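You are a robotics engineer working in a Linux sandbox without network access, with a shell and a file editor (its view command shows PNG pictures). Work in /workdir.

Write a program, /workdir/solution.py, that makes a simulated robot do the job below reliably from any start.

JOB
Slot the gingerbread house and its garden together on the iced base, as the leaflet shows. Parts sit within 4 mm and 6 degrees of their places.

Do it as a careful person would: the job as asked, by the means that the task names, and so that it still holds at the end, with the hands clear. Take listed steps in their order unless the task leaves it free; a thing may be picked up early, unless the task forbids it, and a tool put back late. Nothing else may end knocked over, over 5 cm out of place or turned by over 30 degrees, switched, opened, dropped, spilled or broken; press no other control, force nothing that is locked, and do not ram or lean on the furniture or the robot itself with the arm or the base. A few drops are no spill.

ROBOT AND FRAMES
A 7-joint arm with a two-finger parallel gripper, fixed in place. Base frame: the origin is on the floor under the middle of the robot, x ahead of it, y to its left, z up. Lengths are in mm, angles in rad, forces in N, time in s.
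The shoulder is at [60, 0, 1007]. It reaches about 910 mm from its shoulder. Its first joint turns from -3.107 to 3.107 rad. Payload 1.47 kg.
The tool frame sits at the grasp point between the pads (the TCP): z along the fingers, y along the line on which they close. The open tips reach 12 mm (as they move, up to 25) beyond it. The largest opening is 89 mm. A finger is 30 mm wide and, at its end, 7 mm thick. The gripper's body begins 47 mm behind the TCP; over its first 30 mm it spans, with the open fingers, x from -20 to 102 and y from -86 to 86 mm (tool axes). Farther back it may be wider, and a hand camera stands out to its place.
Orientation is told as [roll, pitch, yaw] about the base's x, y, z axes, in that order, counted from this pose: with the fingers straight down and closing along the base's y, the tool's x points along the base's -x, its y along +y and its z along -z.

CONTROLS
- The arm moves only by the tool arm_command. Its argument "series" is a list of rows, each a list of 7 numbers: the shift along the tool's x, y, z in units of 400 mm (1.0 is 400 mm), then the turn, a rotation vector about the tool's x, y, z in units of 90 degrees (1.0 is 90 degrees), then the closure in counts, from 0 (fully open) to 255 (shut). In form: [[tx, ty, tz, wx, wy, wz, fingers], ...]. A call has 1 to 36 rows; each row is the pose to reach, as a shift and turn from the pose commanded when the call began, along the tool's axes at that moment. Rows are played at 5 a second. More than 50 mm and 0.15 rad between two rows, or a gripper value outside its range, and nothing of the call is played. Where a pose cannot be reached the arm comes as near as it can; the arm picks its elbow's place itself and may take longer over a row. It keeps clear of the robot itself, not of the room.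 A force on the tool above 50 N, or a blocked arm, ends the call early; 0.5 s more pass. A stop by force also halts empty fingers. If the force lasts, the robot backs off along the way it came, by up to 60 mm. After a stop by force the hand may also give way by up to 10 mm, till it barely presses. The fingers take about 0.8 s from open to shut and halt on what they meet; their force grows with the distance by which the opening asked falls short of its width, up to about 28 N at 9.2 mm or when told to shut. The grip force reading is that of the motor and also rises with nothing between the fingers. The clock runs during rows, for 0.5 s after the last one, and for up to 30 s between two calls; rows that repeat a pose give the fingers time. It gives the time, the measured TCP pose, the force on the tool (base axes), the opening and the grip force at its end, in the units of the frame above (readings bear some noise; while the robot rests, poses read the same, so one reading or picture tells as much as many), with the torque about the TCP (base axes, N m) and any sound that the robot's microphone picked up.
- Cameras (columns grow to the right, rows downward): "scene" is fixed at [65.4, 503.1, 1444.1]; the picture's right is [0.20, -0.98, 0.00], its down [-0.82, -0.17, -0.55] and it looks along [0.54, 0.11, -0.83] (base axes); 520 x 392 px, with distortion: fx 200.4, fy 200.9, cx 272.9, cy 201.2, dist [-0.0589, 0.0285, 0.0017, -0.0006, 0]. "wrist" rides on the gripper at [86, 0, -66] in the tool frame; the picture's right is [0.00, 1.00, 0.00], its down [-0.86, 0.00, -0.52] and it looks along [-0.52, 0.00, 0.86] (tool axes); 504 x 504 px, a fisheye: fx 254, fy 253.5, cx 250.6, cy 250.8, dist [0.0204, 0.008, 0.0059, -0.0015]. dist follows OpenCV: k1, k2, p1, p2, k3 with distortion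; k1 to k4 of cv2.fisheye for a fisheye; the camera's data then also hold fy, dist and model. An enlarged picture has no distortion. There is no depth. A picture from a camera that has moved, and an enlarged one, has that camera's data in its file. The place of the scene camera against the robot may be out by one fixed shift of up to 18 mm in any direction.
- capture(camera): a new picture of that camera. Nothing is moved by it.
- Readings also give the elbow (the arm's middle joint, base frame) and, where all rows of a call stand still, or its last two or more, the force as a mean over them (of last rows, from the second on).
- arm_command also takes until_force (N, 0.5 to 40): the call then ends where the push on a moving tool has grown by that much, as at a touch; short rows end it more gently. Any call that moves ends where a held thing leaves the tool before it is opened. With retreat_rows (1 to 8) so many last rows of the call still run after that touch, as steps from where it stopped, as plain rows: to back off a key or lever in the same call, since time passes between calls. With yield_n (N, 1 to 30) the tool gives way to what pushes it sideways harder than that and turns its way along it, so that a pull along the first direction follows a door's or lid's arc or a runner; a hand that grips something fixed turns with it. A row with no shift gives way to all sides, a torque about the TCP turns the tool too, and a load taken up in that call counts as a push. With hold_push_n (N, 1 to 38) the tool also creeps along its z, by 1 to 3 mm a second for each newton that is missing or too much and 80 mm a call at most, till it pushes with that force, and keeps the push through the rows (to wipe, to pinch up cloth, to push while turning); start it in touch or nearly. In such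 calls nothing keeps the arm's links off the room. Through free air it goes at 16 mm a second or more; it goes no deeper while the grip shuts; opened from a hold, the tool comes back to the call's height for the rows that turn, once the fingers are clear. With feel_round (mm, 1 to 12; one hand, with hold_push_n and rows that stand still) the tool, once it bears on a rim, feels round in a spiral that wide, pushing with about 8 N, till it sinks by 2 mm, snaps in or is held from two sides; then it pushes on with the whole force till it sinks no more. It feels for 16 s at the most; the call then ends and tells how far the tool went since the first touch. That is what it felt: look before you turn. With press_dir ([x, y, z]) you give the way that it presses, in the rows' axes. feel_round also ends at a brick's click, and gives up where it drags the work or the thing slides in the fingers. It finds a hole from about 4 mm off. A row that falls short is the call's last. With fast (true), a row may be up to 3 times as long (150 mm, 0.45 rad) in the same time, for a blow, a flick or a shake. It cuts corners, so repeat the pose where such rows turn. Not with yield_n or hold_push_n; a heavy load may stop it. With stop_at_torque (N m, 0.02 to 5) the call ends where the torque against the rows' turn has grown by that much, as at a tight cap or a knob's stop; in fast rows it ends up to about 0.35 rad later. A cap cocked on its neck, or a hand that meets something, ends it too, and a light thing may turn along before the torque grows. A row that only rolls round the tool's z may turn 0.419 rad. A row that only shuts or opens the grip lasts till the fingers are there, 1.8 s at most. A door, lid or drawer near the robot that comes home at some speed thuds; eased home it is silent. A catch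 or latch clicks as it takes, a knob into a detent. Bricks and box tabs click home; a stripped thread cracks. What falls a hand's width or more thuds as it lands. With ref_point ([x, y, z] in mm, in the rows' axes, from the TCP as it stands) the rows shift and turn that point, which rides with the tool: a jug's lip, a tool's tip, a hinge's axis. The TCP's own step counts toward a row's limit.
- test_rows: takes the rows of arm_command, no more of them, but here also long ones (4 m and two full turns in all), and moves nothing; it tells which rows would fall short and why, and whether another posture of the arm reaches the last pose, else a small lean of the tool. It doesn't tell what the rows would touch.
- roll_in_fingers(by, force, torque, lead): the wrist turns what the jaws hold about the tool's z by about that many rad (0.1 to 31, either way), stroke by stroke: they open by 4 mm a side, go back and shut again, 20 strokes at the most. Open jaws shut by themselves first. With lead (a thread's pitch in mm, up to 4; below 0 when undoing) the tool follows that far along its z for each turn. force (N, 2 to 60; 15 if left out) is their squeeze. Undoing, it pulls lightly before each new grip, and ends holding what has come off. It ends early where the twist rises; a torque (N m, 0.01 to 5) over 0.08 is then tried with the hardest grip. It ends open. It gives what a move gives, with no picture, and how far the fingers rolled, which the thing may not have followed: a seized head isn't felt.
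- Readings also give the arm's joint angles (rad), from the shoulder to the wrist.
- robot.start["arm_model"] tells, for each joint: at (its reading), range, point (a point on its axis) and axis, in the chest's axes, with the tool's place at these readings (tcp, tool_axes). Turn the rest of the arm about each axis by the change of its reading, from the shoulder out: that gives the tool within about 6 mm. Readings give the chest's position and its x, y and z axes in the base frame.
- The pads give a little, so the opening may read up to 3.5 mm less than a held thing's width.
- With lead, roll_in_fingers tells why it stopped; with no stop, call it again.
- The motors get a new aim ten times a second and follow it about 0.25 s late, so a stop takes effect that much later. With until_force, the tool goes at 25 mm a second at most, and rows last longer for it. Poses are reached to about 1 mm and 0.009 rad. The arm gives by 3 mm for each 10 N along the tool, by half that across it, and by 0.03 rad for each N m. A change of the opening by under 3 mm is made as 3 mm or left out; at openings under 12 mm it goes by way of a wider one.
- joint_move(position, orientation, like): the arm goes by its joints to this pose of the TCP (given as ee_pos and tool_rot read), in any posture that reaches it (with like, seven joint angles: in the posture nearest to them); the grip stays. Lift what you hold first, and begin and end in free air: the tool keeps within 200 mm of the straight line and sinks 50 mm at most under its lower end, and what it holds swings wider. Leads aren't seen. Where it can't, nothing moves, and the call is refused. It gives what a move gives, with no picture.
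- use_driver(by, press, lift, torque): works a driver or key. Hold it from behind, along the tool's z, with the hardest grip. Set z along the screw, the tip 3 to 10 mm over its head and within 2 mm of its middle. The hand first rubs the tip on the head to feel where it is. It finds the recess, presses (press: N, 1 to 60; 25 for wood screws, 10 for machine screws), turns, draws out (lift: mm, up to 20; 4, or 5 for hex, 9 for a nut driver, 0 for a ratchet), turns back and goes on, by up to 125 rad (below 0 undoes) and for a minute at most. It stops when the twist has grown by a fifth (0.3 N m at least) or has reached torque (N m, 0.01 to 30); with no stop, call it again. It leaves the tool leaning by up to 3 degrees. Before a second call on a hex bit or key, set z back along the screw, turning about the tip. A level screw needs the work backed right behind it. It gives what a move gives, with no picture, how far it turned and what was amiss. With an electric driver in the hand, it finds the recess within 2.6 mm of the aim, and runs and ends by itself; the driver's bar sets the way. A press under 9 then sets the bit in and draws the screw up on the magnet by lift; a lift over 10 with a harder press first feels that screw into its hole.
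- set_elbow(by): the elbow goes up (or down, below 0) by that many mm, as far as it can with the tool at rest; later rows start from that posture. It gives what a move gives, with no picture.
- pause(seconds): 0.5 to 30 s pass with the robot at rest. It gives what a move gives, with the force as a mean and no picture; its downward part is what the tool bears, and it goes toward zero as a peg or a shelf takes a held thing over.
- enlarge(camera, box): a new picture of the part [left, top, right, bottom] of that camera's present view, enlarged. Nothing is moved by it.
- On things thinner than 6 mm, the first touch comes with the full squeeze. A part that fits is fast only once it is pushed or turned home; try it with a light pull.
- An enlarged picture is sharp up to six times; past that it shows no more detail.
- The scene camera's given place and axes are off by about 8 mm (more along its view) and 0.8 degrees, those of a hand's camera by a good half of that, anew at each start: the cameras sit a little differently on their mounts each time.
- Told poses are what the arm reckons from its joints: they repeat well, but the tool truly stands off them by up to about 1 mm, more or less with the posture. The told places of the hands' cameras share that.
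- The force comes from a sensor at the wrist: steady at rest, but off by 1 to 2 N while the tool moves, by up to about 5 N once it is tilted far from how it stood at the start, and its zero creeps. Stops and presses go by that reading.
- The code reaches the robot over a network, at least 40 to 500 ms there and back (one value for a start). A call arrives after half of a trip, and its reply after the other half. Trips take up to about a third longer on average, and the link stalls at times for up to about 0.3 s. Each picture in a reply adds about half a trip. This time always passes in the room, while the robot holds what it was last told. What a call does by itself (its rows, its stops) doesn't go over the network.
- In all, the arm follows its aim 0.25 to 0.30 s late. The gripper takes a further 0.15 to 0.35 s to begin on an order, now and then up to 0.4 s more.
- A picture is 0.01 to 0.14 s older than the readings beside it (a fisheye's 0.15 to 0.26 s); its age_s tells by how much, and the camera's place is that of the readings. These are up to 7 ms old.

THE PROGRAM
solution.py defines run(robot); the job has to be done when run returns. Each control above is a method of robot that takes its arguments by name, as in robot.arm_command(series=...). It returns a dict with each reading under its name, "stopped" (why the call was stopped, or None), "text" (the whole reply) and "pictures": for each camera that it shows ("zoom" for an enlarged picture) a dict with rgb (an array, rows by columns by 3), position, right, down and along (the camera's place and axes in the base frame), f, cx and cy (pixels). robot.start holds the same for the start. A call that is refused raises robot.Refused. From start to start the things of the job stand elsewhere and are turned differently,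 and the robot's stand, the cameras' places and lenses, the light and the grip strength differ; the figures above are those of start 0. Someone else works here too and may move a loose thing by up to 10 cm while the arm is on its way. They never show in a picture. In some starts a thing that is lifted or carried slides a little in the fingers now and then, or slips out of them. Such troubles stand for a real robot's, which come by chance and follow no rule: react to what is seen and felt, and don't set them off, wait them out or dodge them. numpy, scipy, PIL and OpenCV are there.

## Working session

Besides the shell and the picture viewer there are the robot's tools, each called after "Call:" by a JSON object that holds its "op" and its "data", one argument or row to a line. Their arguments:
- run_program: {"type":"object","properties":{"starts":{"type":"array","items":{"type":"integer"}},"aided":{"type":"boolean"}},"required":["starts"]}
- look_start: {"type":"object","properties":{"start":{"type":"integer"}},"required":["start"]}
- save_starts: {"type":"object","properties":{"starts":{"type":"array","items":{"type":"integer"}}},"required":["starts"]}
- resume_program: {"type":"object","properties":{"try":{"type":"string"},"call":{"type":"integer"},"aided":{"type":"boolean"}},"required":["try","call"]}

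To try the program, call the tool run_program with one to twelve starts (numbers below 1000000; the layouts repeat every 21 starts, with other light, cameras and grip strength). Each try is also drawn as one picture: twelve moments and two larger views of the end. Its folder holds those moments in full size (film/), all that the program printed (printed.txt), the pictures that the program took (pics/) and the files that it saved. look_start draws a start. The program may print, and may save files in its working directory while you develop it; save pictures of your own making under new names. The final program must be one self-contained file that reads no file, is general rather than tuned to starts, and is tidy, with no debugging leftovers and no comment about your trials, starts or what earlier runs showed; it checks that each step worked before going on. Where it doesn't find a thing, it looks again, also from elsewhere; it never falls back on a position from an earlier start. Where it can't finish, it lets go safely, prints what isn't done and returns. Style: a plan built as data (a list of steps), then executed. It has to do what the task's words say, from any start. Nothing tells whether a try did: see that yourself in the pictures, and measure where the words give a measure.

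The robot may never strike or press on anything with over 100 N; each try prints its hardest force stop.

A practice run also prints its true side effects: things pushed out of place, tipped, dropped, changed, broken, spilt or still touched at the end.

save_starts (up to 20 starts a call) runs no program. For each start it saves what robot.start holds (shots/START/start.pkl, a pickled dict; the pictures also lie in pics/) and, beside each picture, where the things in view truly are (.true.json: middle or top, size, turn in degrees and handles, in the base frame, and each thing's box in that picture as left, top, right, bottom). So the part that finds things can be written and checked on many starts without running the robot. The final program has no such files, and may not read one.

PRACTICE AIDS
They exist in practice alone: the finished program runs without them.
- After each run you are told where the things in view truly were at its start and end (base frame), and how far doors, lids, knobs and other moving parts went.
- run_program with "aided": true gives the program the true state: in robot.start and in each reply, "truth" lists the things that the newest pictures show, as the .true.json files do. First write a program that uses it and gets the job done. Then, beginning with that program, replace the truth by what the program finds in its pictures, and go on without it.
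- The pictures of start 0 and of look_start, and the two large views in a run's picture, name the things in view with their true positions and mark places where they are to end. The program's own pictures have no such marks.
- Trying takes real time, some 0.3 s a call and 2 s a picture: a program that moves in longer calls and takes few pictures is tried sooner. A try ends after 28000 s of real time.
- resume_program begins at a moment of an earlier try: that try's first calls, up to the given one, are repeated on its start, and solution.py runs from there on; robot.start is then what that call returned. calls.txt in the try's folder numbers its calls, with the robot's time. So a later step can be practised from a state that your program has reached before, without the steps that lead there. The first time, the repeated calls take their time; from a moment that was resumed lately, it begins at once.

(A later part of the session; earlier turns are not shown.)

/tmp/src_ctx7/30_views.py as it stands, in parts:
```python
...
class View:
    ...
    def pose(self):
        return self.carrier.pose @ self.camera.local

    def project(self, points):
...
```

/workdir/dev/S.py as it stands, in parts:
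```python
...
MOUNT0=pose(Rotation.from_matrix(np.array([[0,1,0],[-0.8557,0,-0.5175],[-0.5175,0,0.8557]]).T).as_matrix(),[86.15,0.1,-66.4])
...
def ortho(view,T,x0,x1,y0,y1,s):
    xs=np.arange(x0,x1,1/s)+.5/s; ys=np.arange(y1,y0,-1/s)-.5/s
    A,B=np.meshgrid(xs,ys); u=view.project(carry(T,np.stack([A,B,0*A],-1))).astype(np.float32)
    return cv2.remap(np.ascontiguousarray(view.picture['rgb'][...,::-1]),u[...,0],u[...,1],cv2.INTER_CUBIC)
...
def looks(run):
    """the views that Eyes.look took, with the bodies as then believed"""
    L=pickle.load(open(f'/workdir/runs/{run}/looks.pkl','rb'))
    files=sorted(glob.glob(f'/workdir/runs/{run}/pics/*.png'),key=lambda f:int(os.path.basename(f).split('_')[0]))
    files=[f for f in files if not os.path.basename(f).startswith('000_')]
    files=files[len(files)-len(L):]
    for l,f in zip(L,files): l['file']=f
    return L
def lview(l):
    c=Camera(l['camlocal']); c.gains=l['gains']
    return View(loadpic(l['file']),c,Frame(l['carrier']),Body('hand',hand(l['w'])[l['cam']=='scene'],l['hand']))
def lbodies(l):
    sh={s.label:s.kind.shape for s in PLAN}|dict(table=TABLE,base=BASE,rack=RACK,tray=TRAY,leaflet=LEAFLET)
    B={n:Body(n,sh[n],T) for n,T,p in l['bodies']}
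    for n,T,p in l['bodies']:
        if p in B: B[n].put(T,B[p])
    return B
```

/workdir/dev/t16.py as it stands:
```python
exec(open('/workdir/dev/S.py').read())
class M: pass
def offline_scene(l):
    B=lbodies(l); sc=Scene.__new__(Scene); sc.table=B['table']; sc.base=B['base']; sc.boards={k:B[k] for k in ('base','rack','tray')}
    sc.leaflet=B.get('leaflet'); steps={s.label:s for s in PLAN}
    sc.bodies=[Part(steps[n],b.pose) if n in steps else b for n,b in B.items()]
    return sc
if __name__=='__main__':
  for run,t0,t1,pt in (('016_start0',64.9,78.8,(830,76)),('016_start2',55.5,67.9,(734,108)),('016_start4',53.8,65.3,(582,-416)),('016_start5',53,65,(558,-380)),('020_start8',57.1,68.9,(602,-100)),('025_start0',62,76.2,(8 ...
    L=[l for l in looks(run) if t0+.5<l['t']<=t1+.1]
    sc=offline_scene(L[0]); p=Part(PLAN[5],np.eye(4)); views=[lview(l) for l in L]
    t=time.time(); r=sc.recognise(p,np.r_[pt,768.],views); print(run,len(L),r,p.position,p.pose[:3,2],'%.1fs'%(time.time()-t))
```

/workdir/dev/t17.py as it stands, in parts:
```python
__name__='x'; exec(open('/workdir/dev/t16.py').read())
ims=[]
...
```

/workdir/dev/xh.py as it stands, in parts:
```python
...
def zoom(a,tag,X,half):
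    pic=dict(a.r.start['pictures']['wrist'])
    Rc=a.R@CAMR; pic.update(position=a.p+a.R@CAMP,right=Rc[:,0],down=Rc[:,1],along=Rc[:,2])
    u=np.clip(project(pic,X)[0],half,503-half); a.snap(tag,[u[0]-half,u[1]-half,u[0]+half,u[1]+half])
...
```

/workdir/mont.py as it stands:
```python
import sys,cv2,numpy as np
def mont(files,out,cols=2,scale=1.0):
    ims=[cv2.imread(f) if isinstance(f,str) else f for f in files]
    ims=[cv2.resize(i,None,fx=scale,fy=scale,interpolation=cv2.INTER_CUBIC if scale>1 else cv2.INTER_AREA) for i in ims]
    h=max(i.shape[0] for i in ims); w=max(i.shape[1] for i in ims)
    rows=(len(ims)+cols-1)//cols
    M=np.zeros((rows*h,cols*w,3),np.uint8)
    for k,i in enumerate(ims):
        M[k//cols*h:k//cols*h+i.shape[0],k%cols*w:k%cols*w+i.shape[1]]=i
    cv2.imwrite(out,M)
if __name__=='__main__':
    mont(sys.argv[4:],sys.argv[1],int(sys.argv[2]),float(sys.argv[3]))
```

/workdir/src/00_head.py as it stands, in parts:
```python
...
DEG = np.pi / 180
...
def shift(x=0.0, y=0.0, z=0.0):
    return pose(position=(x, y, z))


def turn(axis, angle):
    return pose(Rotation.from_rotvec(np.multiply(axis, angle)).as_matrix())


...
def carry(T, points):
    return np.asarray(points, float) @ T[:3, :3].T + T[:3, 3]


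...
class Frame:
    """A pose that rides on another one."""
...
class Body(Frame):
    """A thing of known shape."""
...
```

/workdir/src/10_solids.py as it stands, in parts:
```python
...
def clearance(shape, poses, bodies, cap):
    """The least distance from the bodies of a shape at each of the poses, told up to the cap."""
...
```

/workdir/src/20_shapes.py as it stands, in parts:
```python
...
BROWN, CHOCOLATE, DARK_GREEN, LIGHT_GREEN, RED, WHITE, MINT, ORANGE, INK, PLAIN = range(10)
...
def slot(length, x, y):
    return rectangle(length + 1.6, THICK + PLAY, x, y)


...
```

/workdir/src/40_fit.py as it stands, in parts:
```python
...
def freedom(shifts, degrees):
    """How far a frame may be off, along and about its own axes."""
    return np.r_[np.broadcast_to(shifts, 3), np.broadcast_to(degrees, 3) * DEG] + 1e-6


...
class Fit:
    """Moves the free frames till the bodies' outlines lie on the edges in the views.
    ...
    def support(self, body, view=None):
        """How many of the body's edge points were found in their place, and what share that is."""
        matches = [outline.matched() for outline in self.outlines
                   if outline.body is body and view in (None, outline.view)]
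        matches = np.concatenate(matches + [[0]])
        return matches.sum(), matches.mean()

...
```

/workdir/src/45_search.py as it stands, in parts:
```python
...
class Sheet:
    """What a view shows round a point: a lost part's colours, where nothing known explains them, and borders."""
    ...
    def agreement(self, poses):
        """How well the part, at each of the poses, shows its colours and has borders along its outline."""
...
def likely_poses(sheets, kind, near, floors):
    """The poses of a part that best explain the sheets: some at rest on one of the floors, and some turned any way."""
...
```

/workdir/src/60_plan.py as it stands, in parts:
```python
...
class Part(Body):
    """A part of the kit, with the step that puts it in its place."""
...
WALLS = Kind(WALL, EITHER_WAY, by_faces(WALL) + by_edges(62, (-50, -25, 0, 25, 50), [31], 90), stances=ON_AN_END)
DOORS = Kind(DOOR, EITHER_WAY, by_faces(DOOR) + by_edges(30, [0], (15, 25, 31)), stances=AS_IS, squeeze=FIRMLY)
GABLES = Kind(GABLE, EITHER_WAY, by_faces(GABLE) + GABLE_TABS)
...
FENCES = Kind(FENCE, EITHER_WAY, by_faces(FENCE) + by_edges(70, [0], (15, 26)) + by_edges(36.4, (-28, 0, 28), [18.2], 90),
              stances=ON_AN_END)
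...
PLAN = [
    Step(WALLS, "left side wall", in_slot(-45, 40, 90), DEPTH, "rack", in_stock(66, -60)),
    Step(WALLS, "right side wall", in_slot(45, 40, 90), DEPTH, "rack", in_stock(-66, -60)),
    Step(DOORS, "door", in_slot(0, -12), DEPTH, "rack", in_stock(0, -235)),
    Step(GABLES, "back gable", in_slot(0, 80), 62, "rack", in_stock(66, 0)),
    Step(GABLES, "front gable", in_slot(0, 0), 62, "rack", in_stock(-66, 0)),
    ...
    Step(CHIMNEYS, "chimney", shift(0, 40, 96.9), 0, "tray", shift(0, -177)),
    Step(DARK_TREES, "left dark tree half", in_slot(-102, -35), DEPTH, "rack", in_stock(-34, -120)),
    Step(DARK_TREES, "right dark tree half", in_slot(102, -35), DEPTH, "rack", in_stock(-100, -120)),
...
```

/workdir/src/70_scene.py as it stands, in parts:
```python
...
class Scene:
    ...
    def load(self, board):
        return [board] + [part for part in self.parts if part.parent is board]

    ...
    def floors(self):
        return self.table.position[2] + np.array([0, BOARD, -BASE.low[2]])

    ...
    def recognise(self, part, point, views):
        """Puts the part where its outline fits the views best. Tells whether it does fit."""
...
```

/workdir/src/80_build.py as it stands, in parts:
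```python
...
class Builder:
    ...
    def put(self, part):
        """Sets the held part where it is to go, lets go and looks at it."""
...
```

View /workdir/v/a.png

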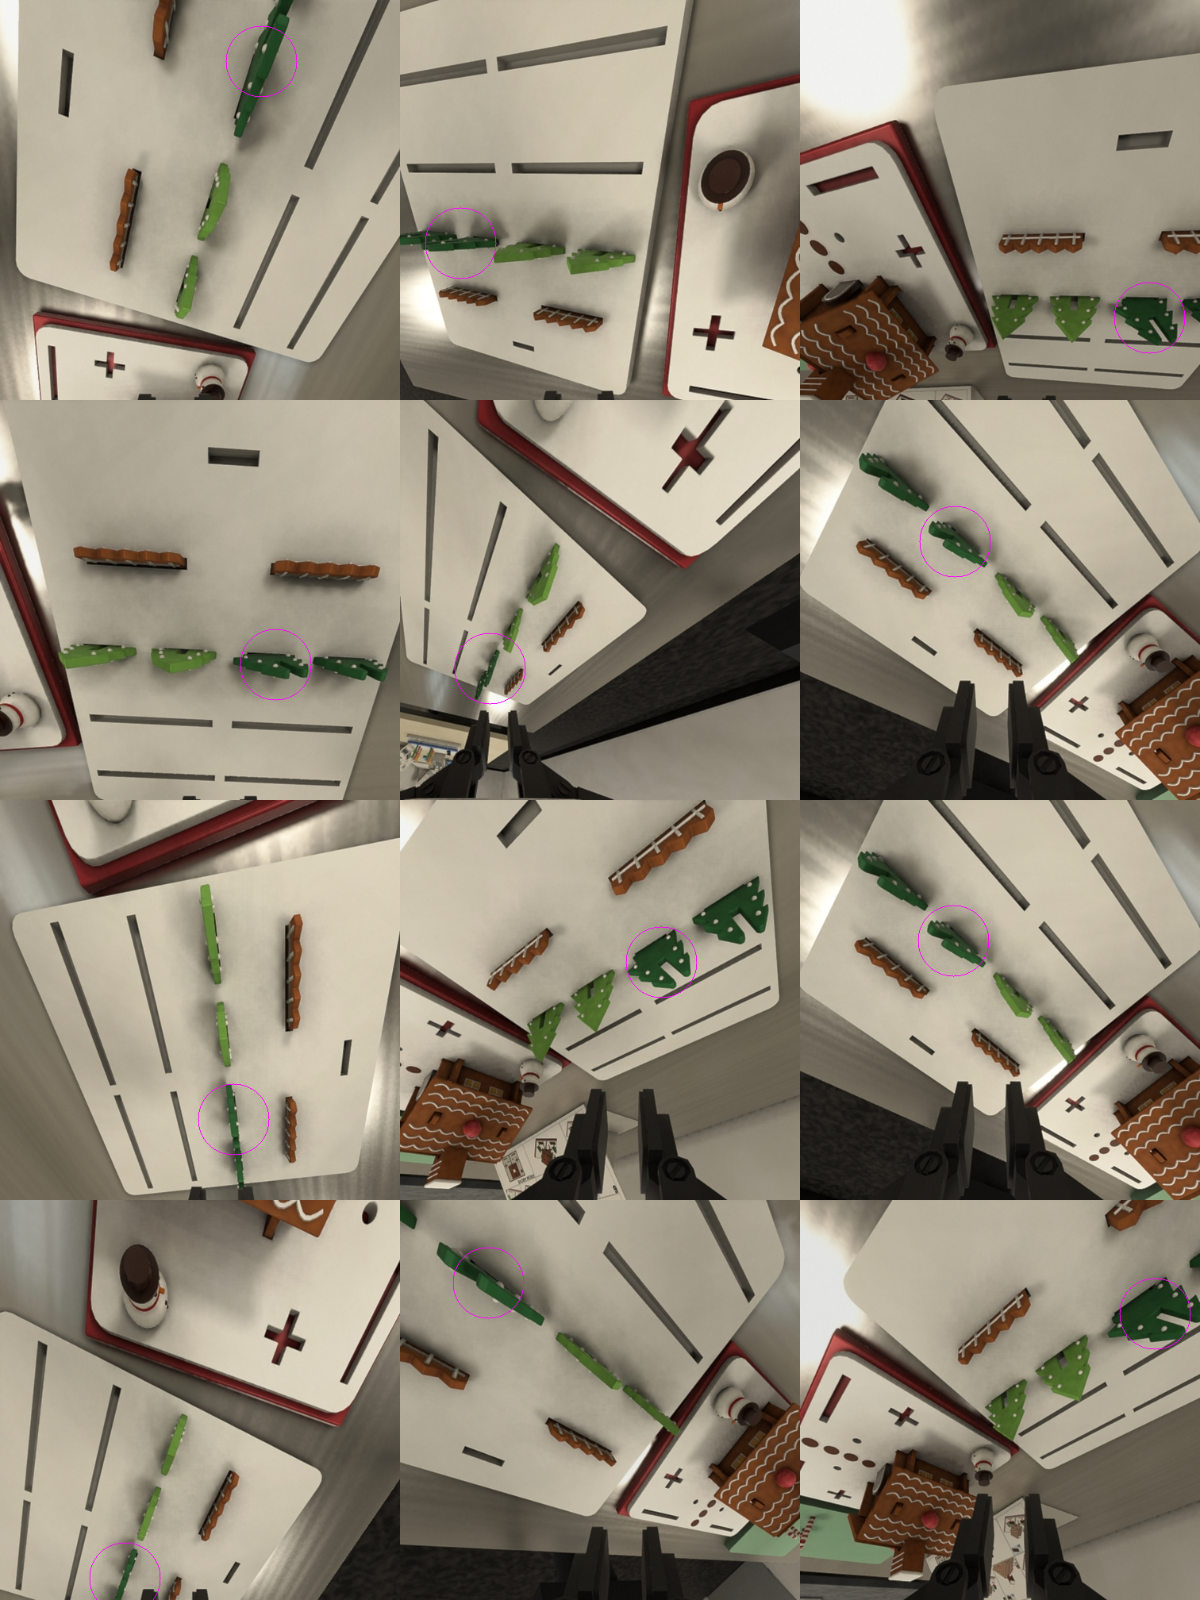

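```bash
cd /workdir; cat > dev/t19.py <<'E'
__name__='x'; exec(open('/workdir/dev/t16.py').read())
L=looks('026_start4'); ims=[]
true=[b[1] for b in L[172]['bodies'] if b[0]=='left dark tree half'][0]
for ks,pt in (((101,102,103),(549,271)),((119,120,121),(579,350)),((144,145,146),(579,350)),((167,168,169),(549,271))):
    sc=offline_scene(L[ks[0]]); p=Part(PLAN[9],np.eye(4)); views=[lview(L[k]) for k in ks]; point=np.r_[pt,768.]
    known=[b for b in sc.bodies if b is not sc.table]
    sheets=[Sheet(v,p.shape,point,known) for v in views]
    print('true',np.array([s.agreement(true[None])[0] for s in sheets]), carry(true,p.shape.centre))
    g=Body('g',p.shape,true); g.put(true,Frame(true@shift(*p.shape.centre))); f=Fit(views,[g],{g.parent:freedom(4,6)},sc.bodies+[g],4); print('  true fit',f.support(g),clearance(p.shape,g.pose,sc.bodies,10))
    t=time.time()
    for T in likely_poses(sheets,p.kind,point,sc.floors()[:2]): print('  ',carry(T,p.shape.centre).round(),T[2,:3],np.array([s.agreement(T[None])[0] for s in sheets]))
    print(sc.recognise(p,point,views),p.middle,time.time()-t)
    ims+=[cv2.resize(cv2.cvtColor(np.uint8(127+127*s.evidence[DARK_GREEN].T),cv2.COLOR_GRAY2BGR),(300,300)) for s in sheets]
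cv2.imwrite('v/a.png',np.vstack([np.hstack(ims[k:k+3]) for k in range(0,len(ims),3)]))
E
python3 dev/t19.py
```

```text
true [0.1  0.11 0.13] [580.09 388.01 788.47]
  true fit (np.float64(249.4897955533615), np.float64(0.7169246998659813)) [-7.7]
   [499. 247. 743.] [ 0. -1.  0.] [0. 0. 0.]
   [572. 233. 743.] [ 0. -1.  0.] [0. 0. 0.]
   [523. 240. 743.] [ 0. -1.  0.] [0. 0. 0.]
   [505. 250. 743.] [ 0. -1.  0.] [0. 0. 0.]
   [583. 389. 785.] [0.94 0.08 0.34] [ 0.49 -0.02  0.13]
   [582. 382. 780.] [ 0.18  0.08 -0.98] [ 0.51 -0.06  0.14]
   [583. 382. 770.] [-0.04  0.08 -1.  ] [ 0.49 -0.05  0.12]
   [578. 391. 795.] [-0.2   0.06  0.98] [0.03 0.43 0.09]
   [581. 383. 797.] [ 0.29 -0.07  0.96] [ 0.51 -0.04  0.08]
True [577.92 388.45 788.77] 15.49622893333435
true [ 0.02 -0.08 -0.02] [580.09 388.01 788.47]
  true fit (np.float64(166.91620997084613), np.float64(0.6004180214778637)) [-8.11]
   [555. 356. 743.] [ 0. -1.  0.] [0. 0. 0.]
   [566. 341. 743.] [ 0. -1.  0.] [0. 0. 0.]
   [547. 389. 743.] [0. 1. 0.] [0. 0. 0.]
   [603. 356. 743.] [0. 1. 0.] [0. 0. 0.]
   [581. 386. 808.] [ 0.61 -0.05 -0.79] [-0.02  0.34  0.1 ]
   [580. 374. 805.] [-0.99  0.14  0.09] [-0.04  0.21  0.2 ]
   [581. 394. 812.] [ 0.6  -0.15 -0.79] [-0.03  0.13  0.26]
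   [580. 367. 797.] [ 0.98 -0.1   0.16] [-0.04  0.26  0.12]
   [584. 363. 826.] [0.4  0.13 0.91] [-0.12  0.37  0.09]
False [ 0.  0. 33.] 15.42071270942688
true [ 0.28  0.13 -0.  ] [580.09 388.01 788.47]
  true fit (np.float64(296.601080401972), np.float64(0.7973147322633656)) [-8.11]
   [589. 468. 743.] [0. 1. 0.] [ 0.   -0.    0.01]
   [604. 404. 743.] [ 0. -1.  0.] [0. 0. 0.]
   [551. 340. 743.] [0. 1. 0.] [0. 0. 0.]
   [593. 367. 743.] [0. 1. 0.] [0. 0. 0.]
   [580. 384. 792.] [ 0.53 -0.01 -0.85] [ 0.52  0.08 -0.03]
   [581. 397. 802.] [-0.06  0.04  1.  ] [ 0.59  0.05 -0.08]
   [579. 382. 798.] [-0.59  0.02 -0.81] [ 0.51  0.04 -0.01]
   [581. 385. 789.] [-0.65  0.03 -0.76] [ 0.53  0.05 -0.07]
   [581. 393. 792.] [ 0.21 -0.02 -0.98] [ 0.51  0.04 -0.03]
False [ 0.  0. 33.] 15.45759892463684
true [0.38 0.28 0.14] [580.09 388.01 788.47]
  true fit (np.float64(363.90234500946457), np.float64(0.8404211201142369)) [-7.58]
   [502. 243. 743.] [0. 1. 0.] [0. 0. 0.]
   [535. 243. 743.] [ 0. -1.  0.] [0. 0. 0.]
   [523. 250. 743.] [ 0. -1.  0.] [0. 0. 0.]
   [547. 241. 743.] [ 0. -1.  0.] [0. 0. 0.]
   [580. 389. 784.] [-0.14  0.03 -0.99] [0.39 0.54 0.11]
   [579. 382. 783.] [-0.84 -0.02 -0.54] [0.31 0.58 0.13]
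   [580. 390. 787.] [ 1.   -0.01  0.03] [0.36 0.52 0.13]
   [579. 383. 783.] [-0.51 -0.03 -0.86] [0.33 0.54 0.12]
   [579. 385. 791.] [ 0.39 -0.03  0.92] [0.23 0.6  0.15]
True [580.3  388.59 788.15] 15.485247135162354
```

View /workdir/v/a.png

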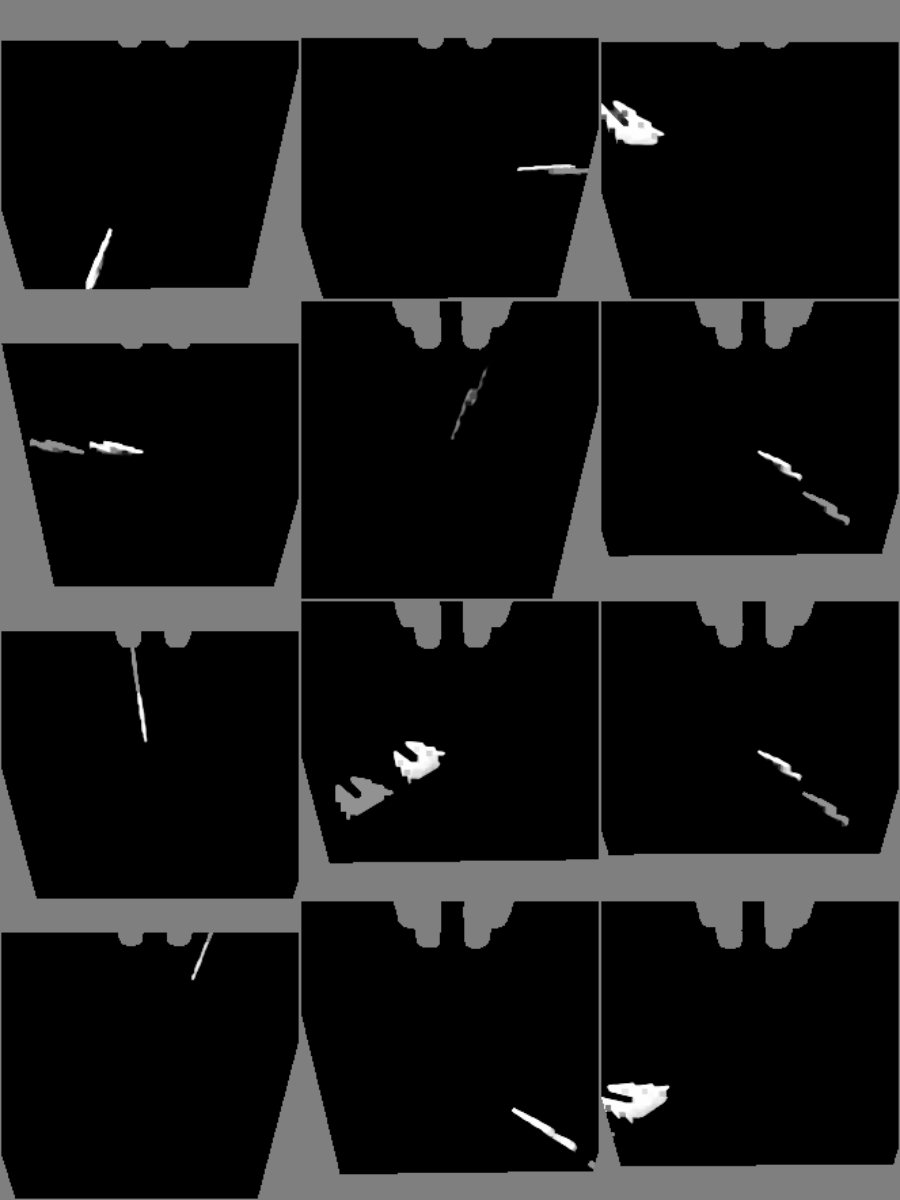

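```bash
cd /workdir; python3 - <<'E'
exec(open('/workdir/dev/S.py').read())
L=looks('026_start4'); ims=[]
for k in (119,144):
    v=lview(L[k]); B=lbodies(L[k]); s=2.4
    im=ortho(v,B['rack'].pose,-145,145,-275,45,s)
    for st in PLAN:
        if st.board=='rack':
            ln={WALLS:112,GABLES:120,DOORS:30,FENCES:70}.get(st.kind,30)
            r=slot(ln,*st.stock[:2,3]); cv2.polylines(im,[np.int32(np.c_[(r[:,0]+145)*s-.5,(45-r[:,1])*s-.5]*16)],True,(0,0,255),1,cv2.LINE_AA,4)
    ims.append(im)
cv2.imwrite('v/a.png',np.hstack(ims))
E
```

```text
(no output)
```

View /workdir/v/a.png

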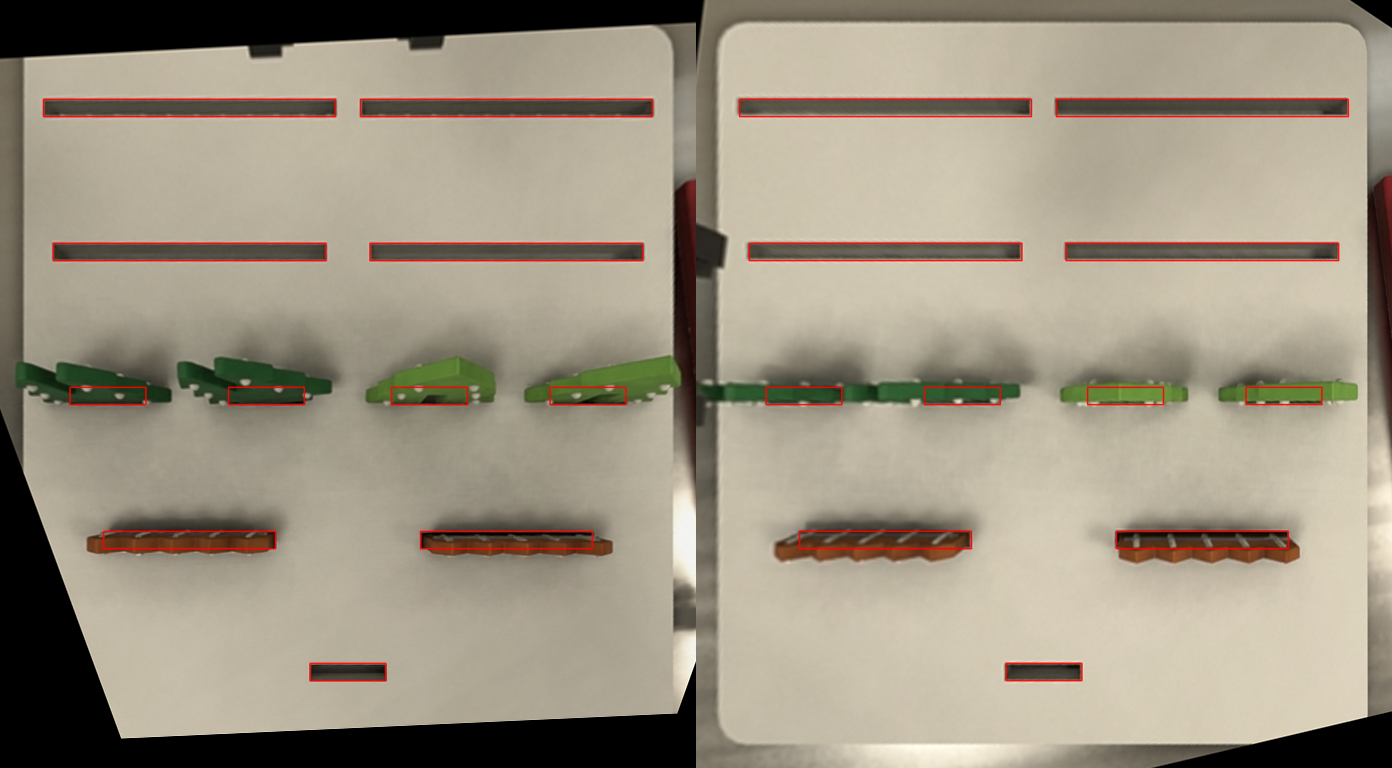

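```bash
cd /workdir; cat > dev/t20.py <<'E'
exec(open('/workdir/dev/S.py').read())
run,t0,t1,name=sys.argv[1],float(sys.argv[2]),float(sys.argv[3]),sys.argv[4]
L=looks(run); ks=[k for k,l in enumerate(L) if t0<l['t']<t1 and l['cam']=='wrist']; ims=[]
A,Bb=np.meshgrid(np.arange(-7,7,.1)*DEG,np.arange(-25,40,.07)*DEG)
rays=np.stack([np.sin(A),np.cos(A)*np.sin(Bb),np.cos(A)*np.cos(Bb)],-1)*100
for k in ks:
    v=lview(L[k]); u=v.project(carry(v.pose@turn(X,0),rays))
    # common virtual camera: the told mount
    T=Frame(L[k]['carrier']).pose@L[ks[0]]['camlocal']
    u=v.project(carry(v.pose,rays)).astype(np.float32)
    W=L[k]['hand']@MOUNT0; u=v.project(carry(pose(W[:3,:3],v.pose[:3,3]),rays)).astype(np.float32)
    im=cv2.remap(np.ascontiguousarray(v.picture['rgb'][...,::-1]),u[...,0],u[...,1],cv2.INTER_CUBIC)
    for y in range(0,im.shape[0],50): cv2.line(im,(0,y),(30,y),(0,255,255),1)
    cv2.putText(im,'%.0f'%L[k]['t'],(40,15),0,0.5,(0,0,255),1); ims.append(im)
cv2.imwrite('v/a.png',np.hstack(ims[:11]))
E
python3 dev/t20.py 026_start8 1215 1340 x; sed -n '/^class View/,/def project/p' src/30_views.py | head -5; python3 - <<'E'
import json,glob
f=sorted(glob.glob('/workdir/runs/026_start8/pics/*zoom.json'))[50]; print(json.load(open(f)))
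E
```

```text
class View:
    """A picture, with the camera that took it, what carried that camera, and the hand as it was."""

    def __init__(self, picture, camera, carrier, hand_body):
        self.picture, self.camera, self.carrier, self.hand = picture, camera, carrier, hand_body
{'position': [652.1, 144.4, 1065.9], 'right': [-0.7814, -0.624, -0.0035], 'down': [-0.5341, 0.666, 0.5208], 'along': [-0.3227, 0.4089, -0.8537], 'f': 264.7, 'cx': 204.2, 'cy': 456.3, 'age_s': 0.235}
```

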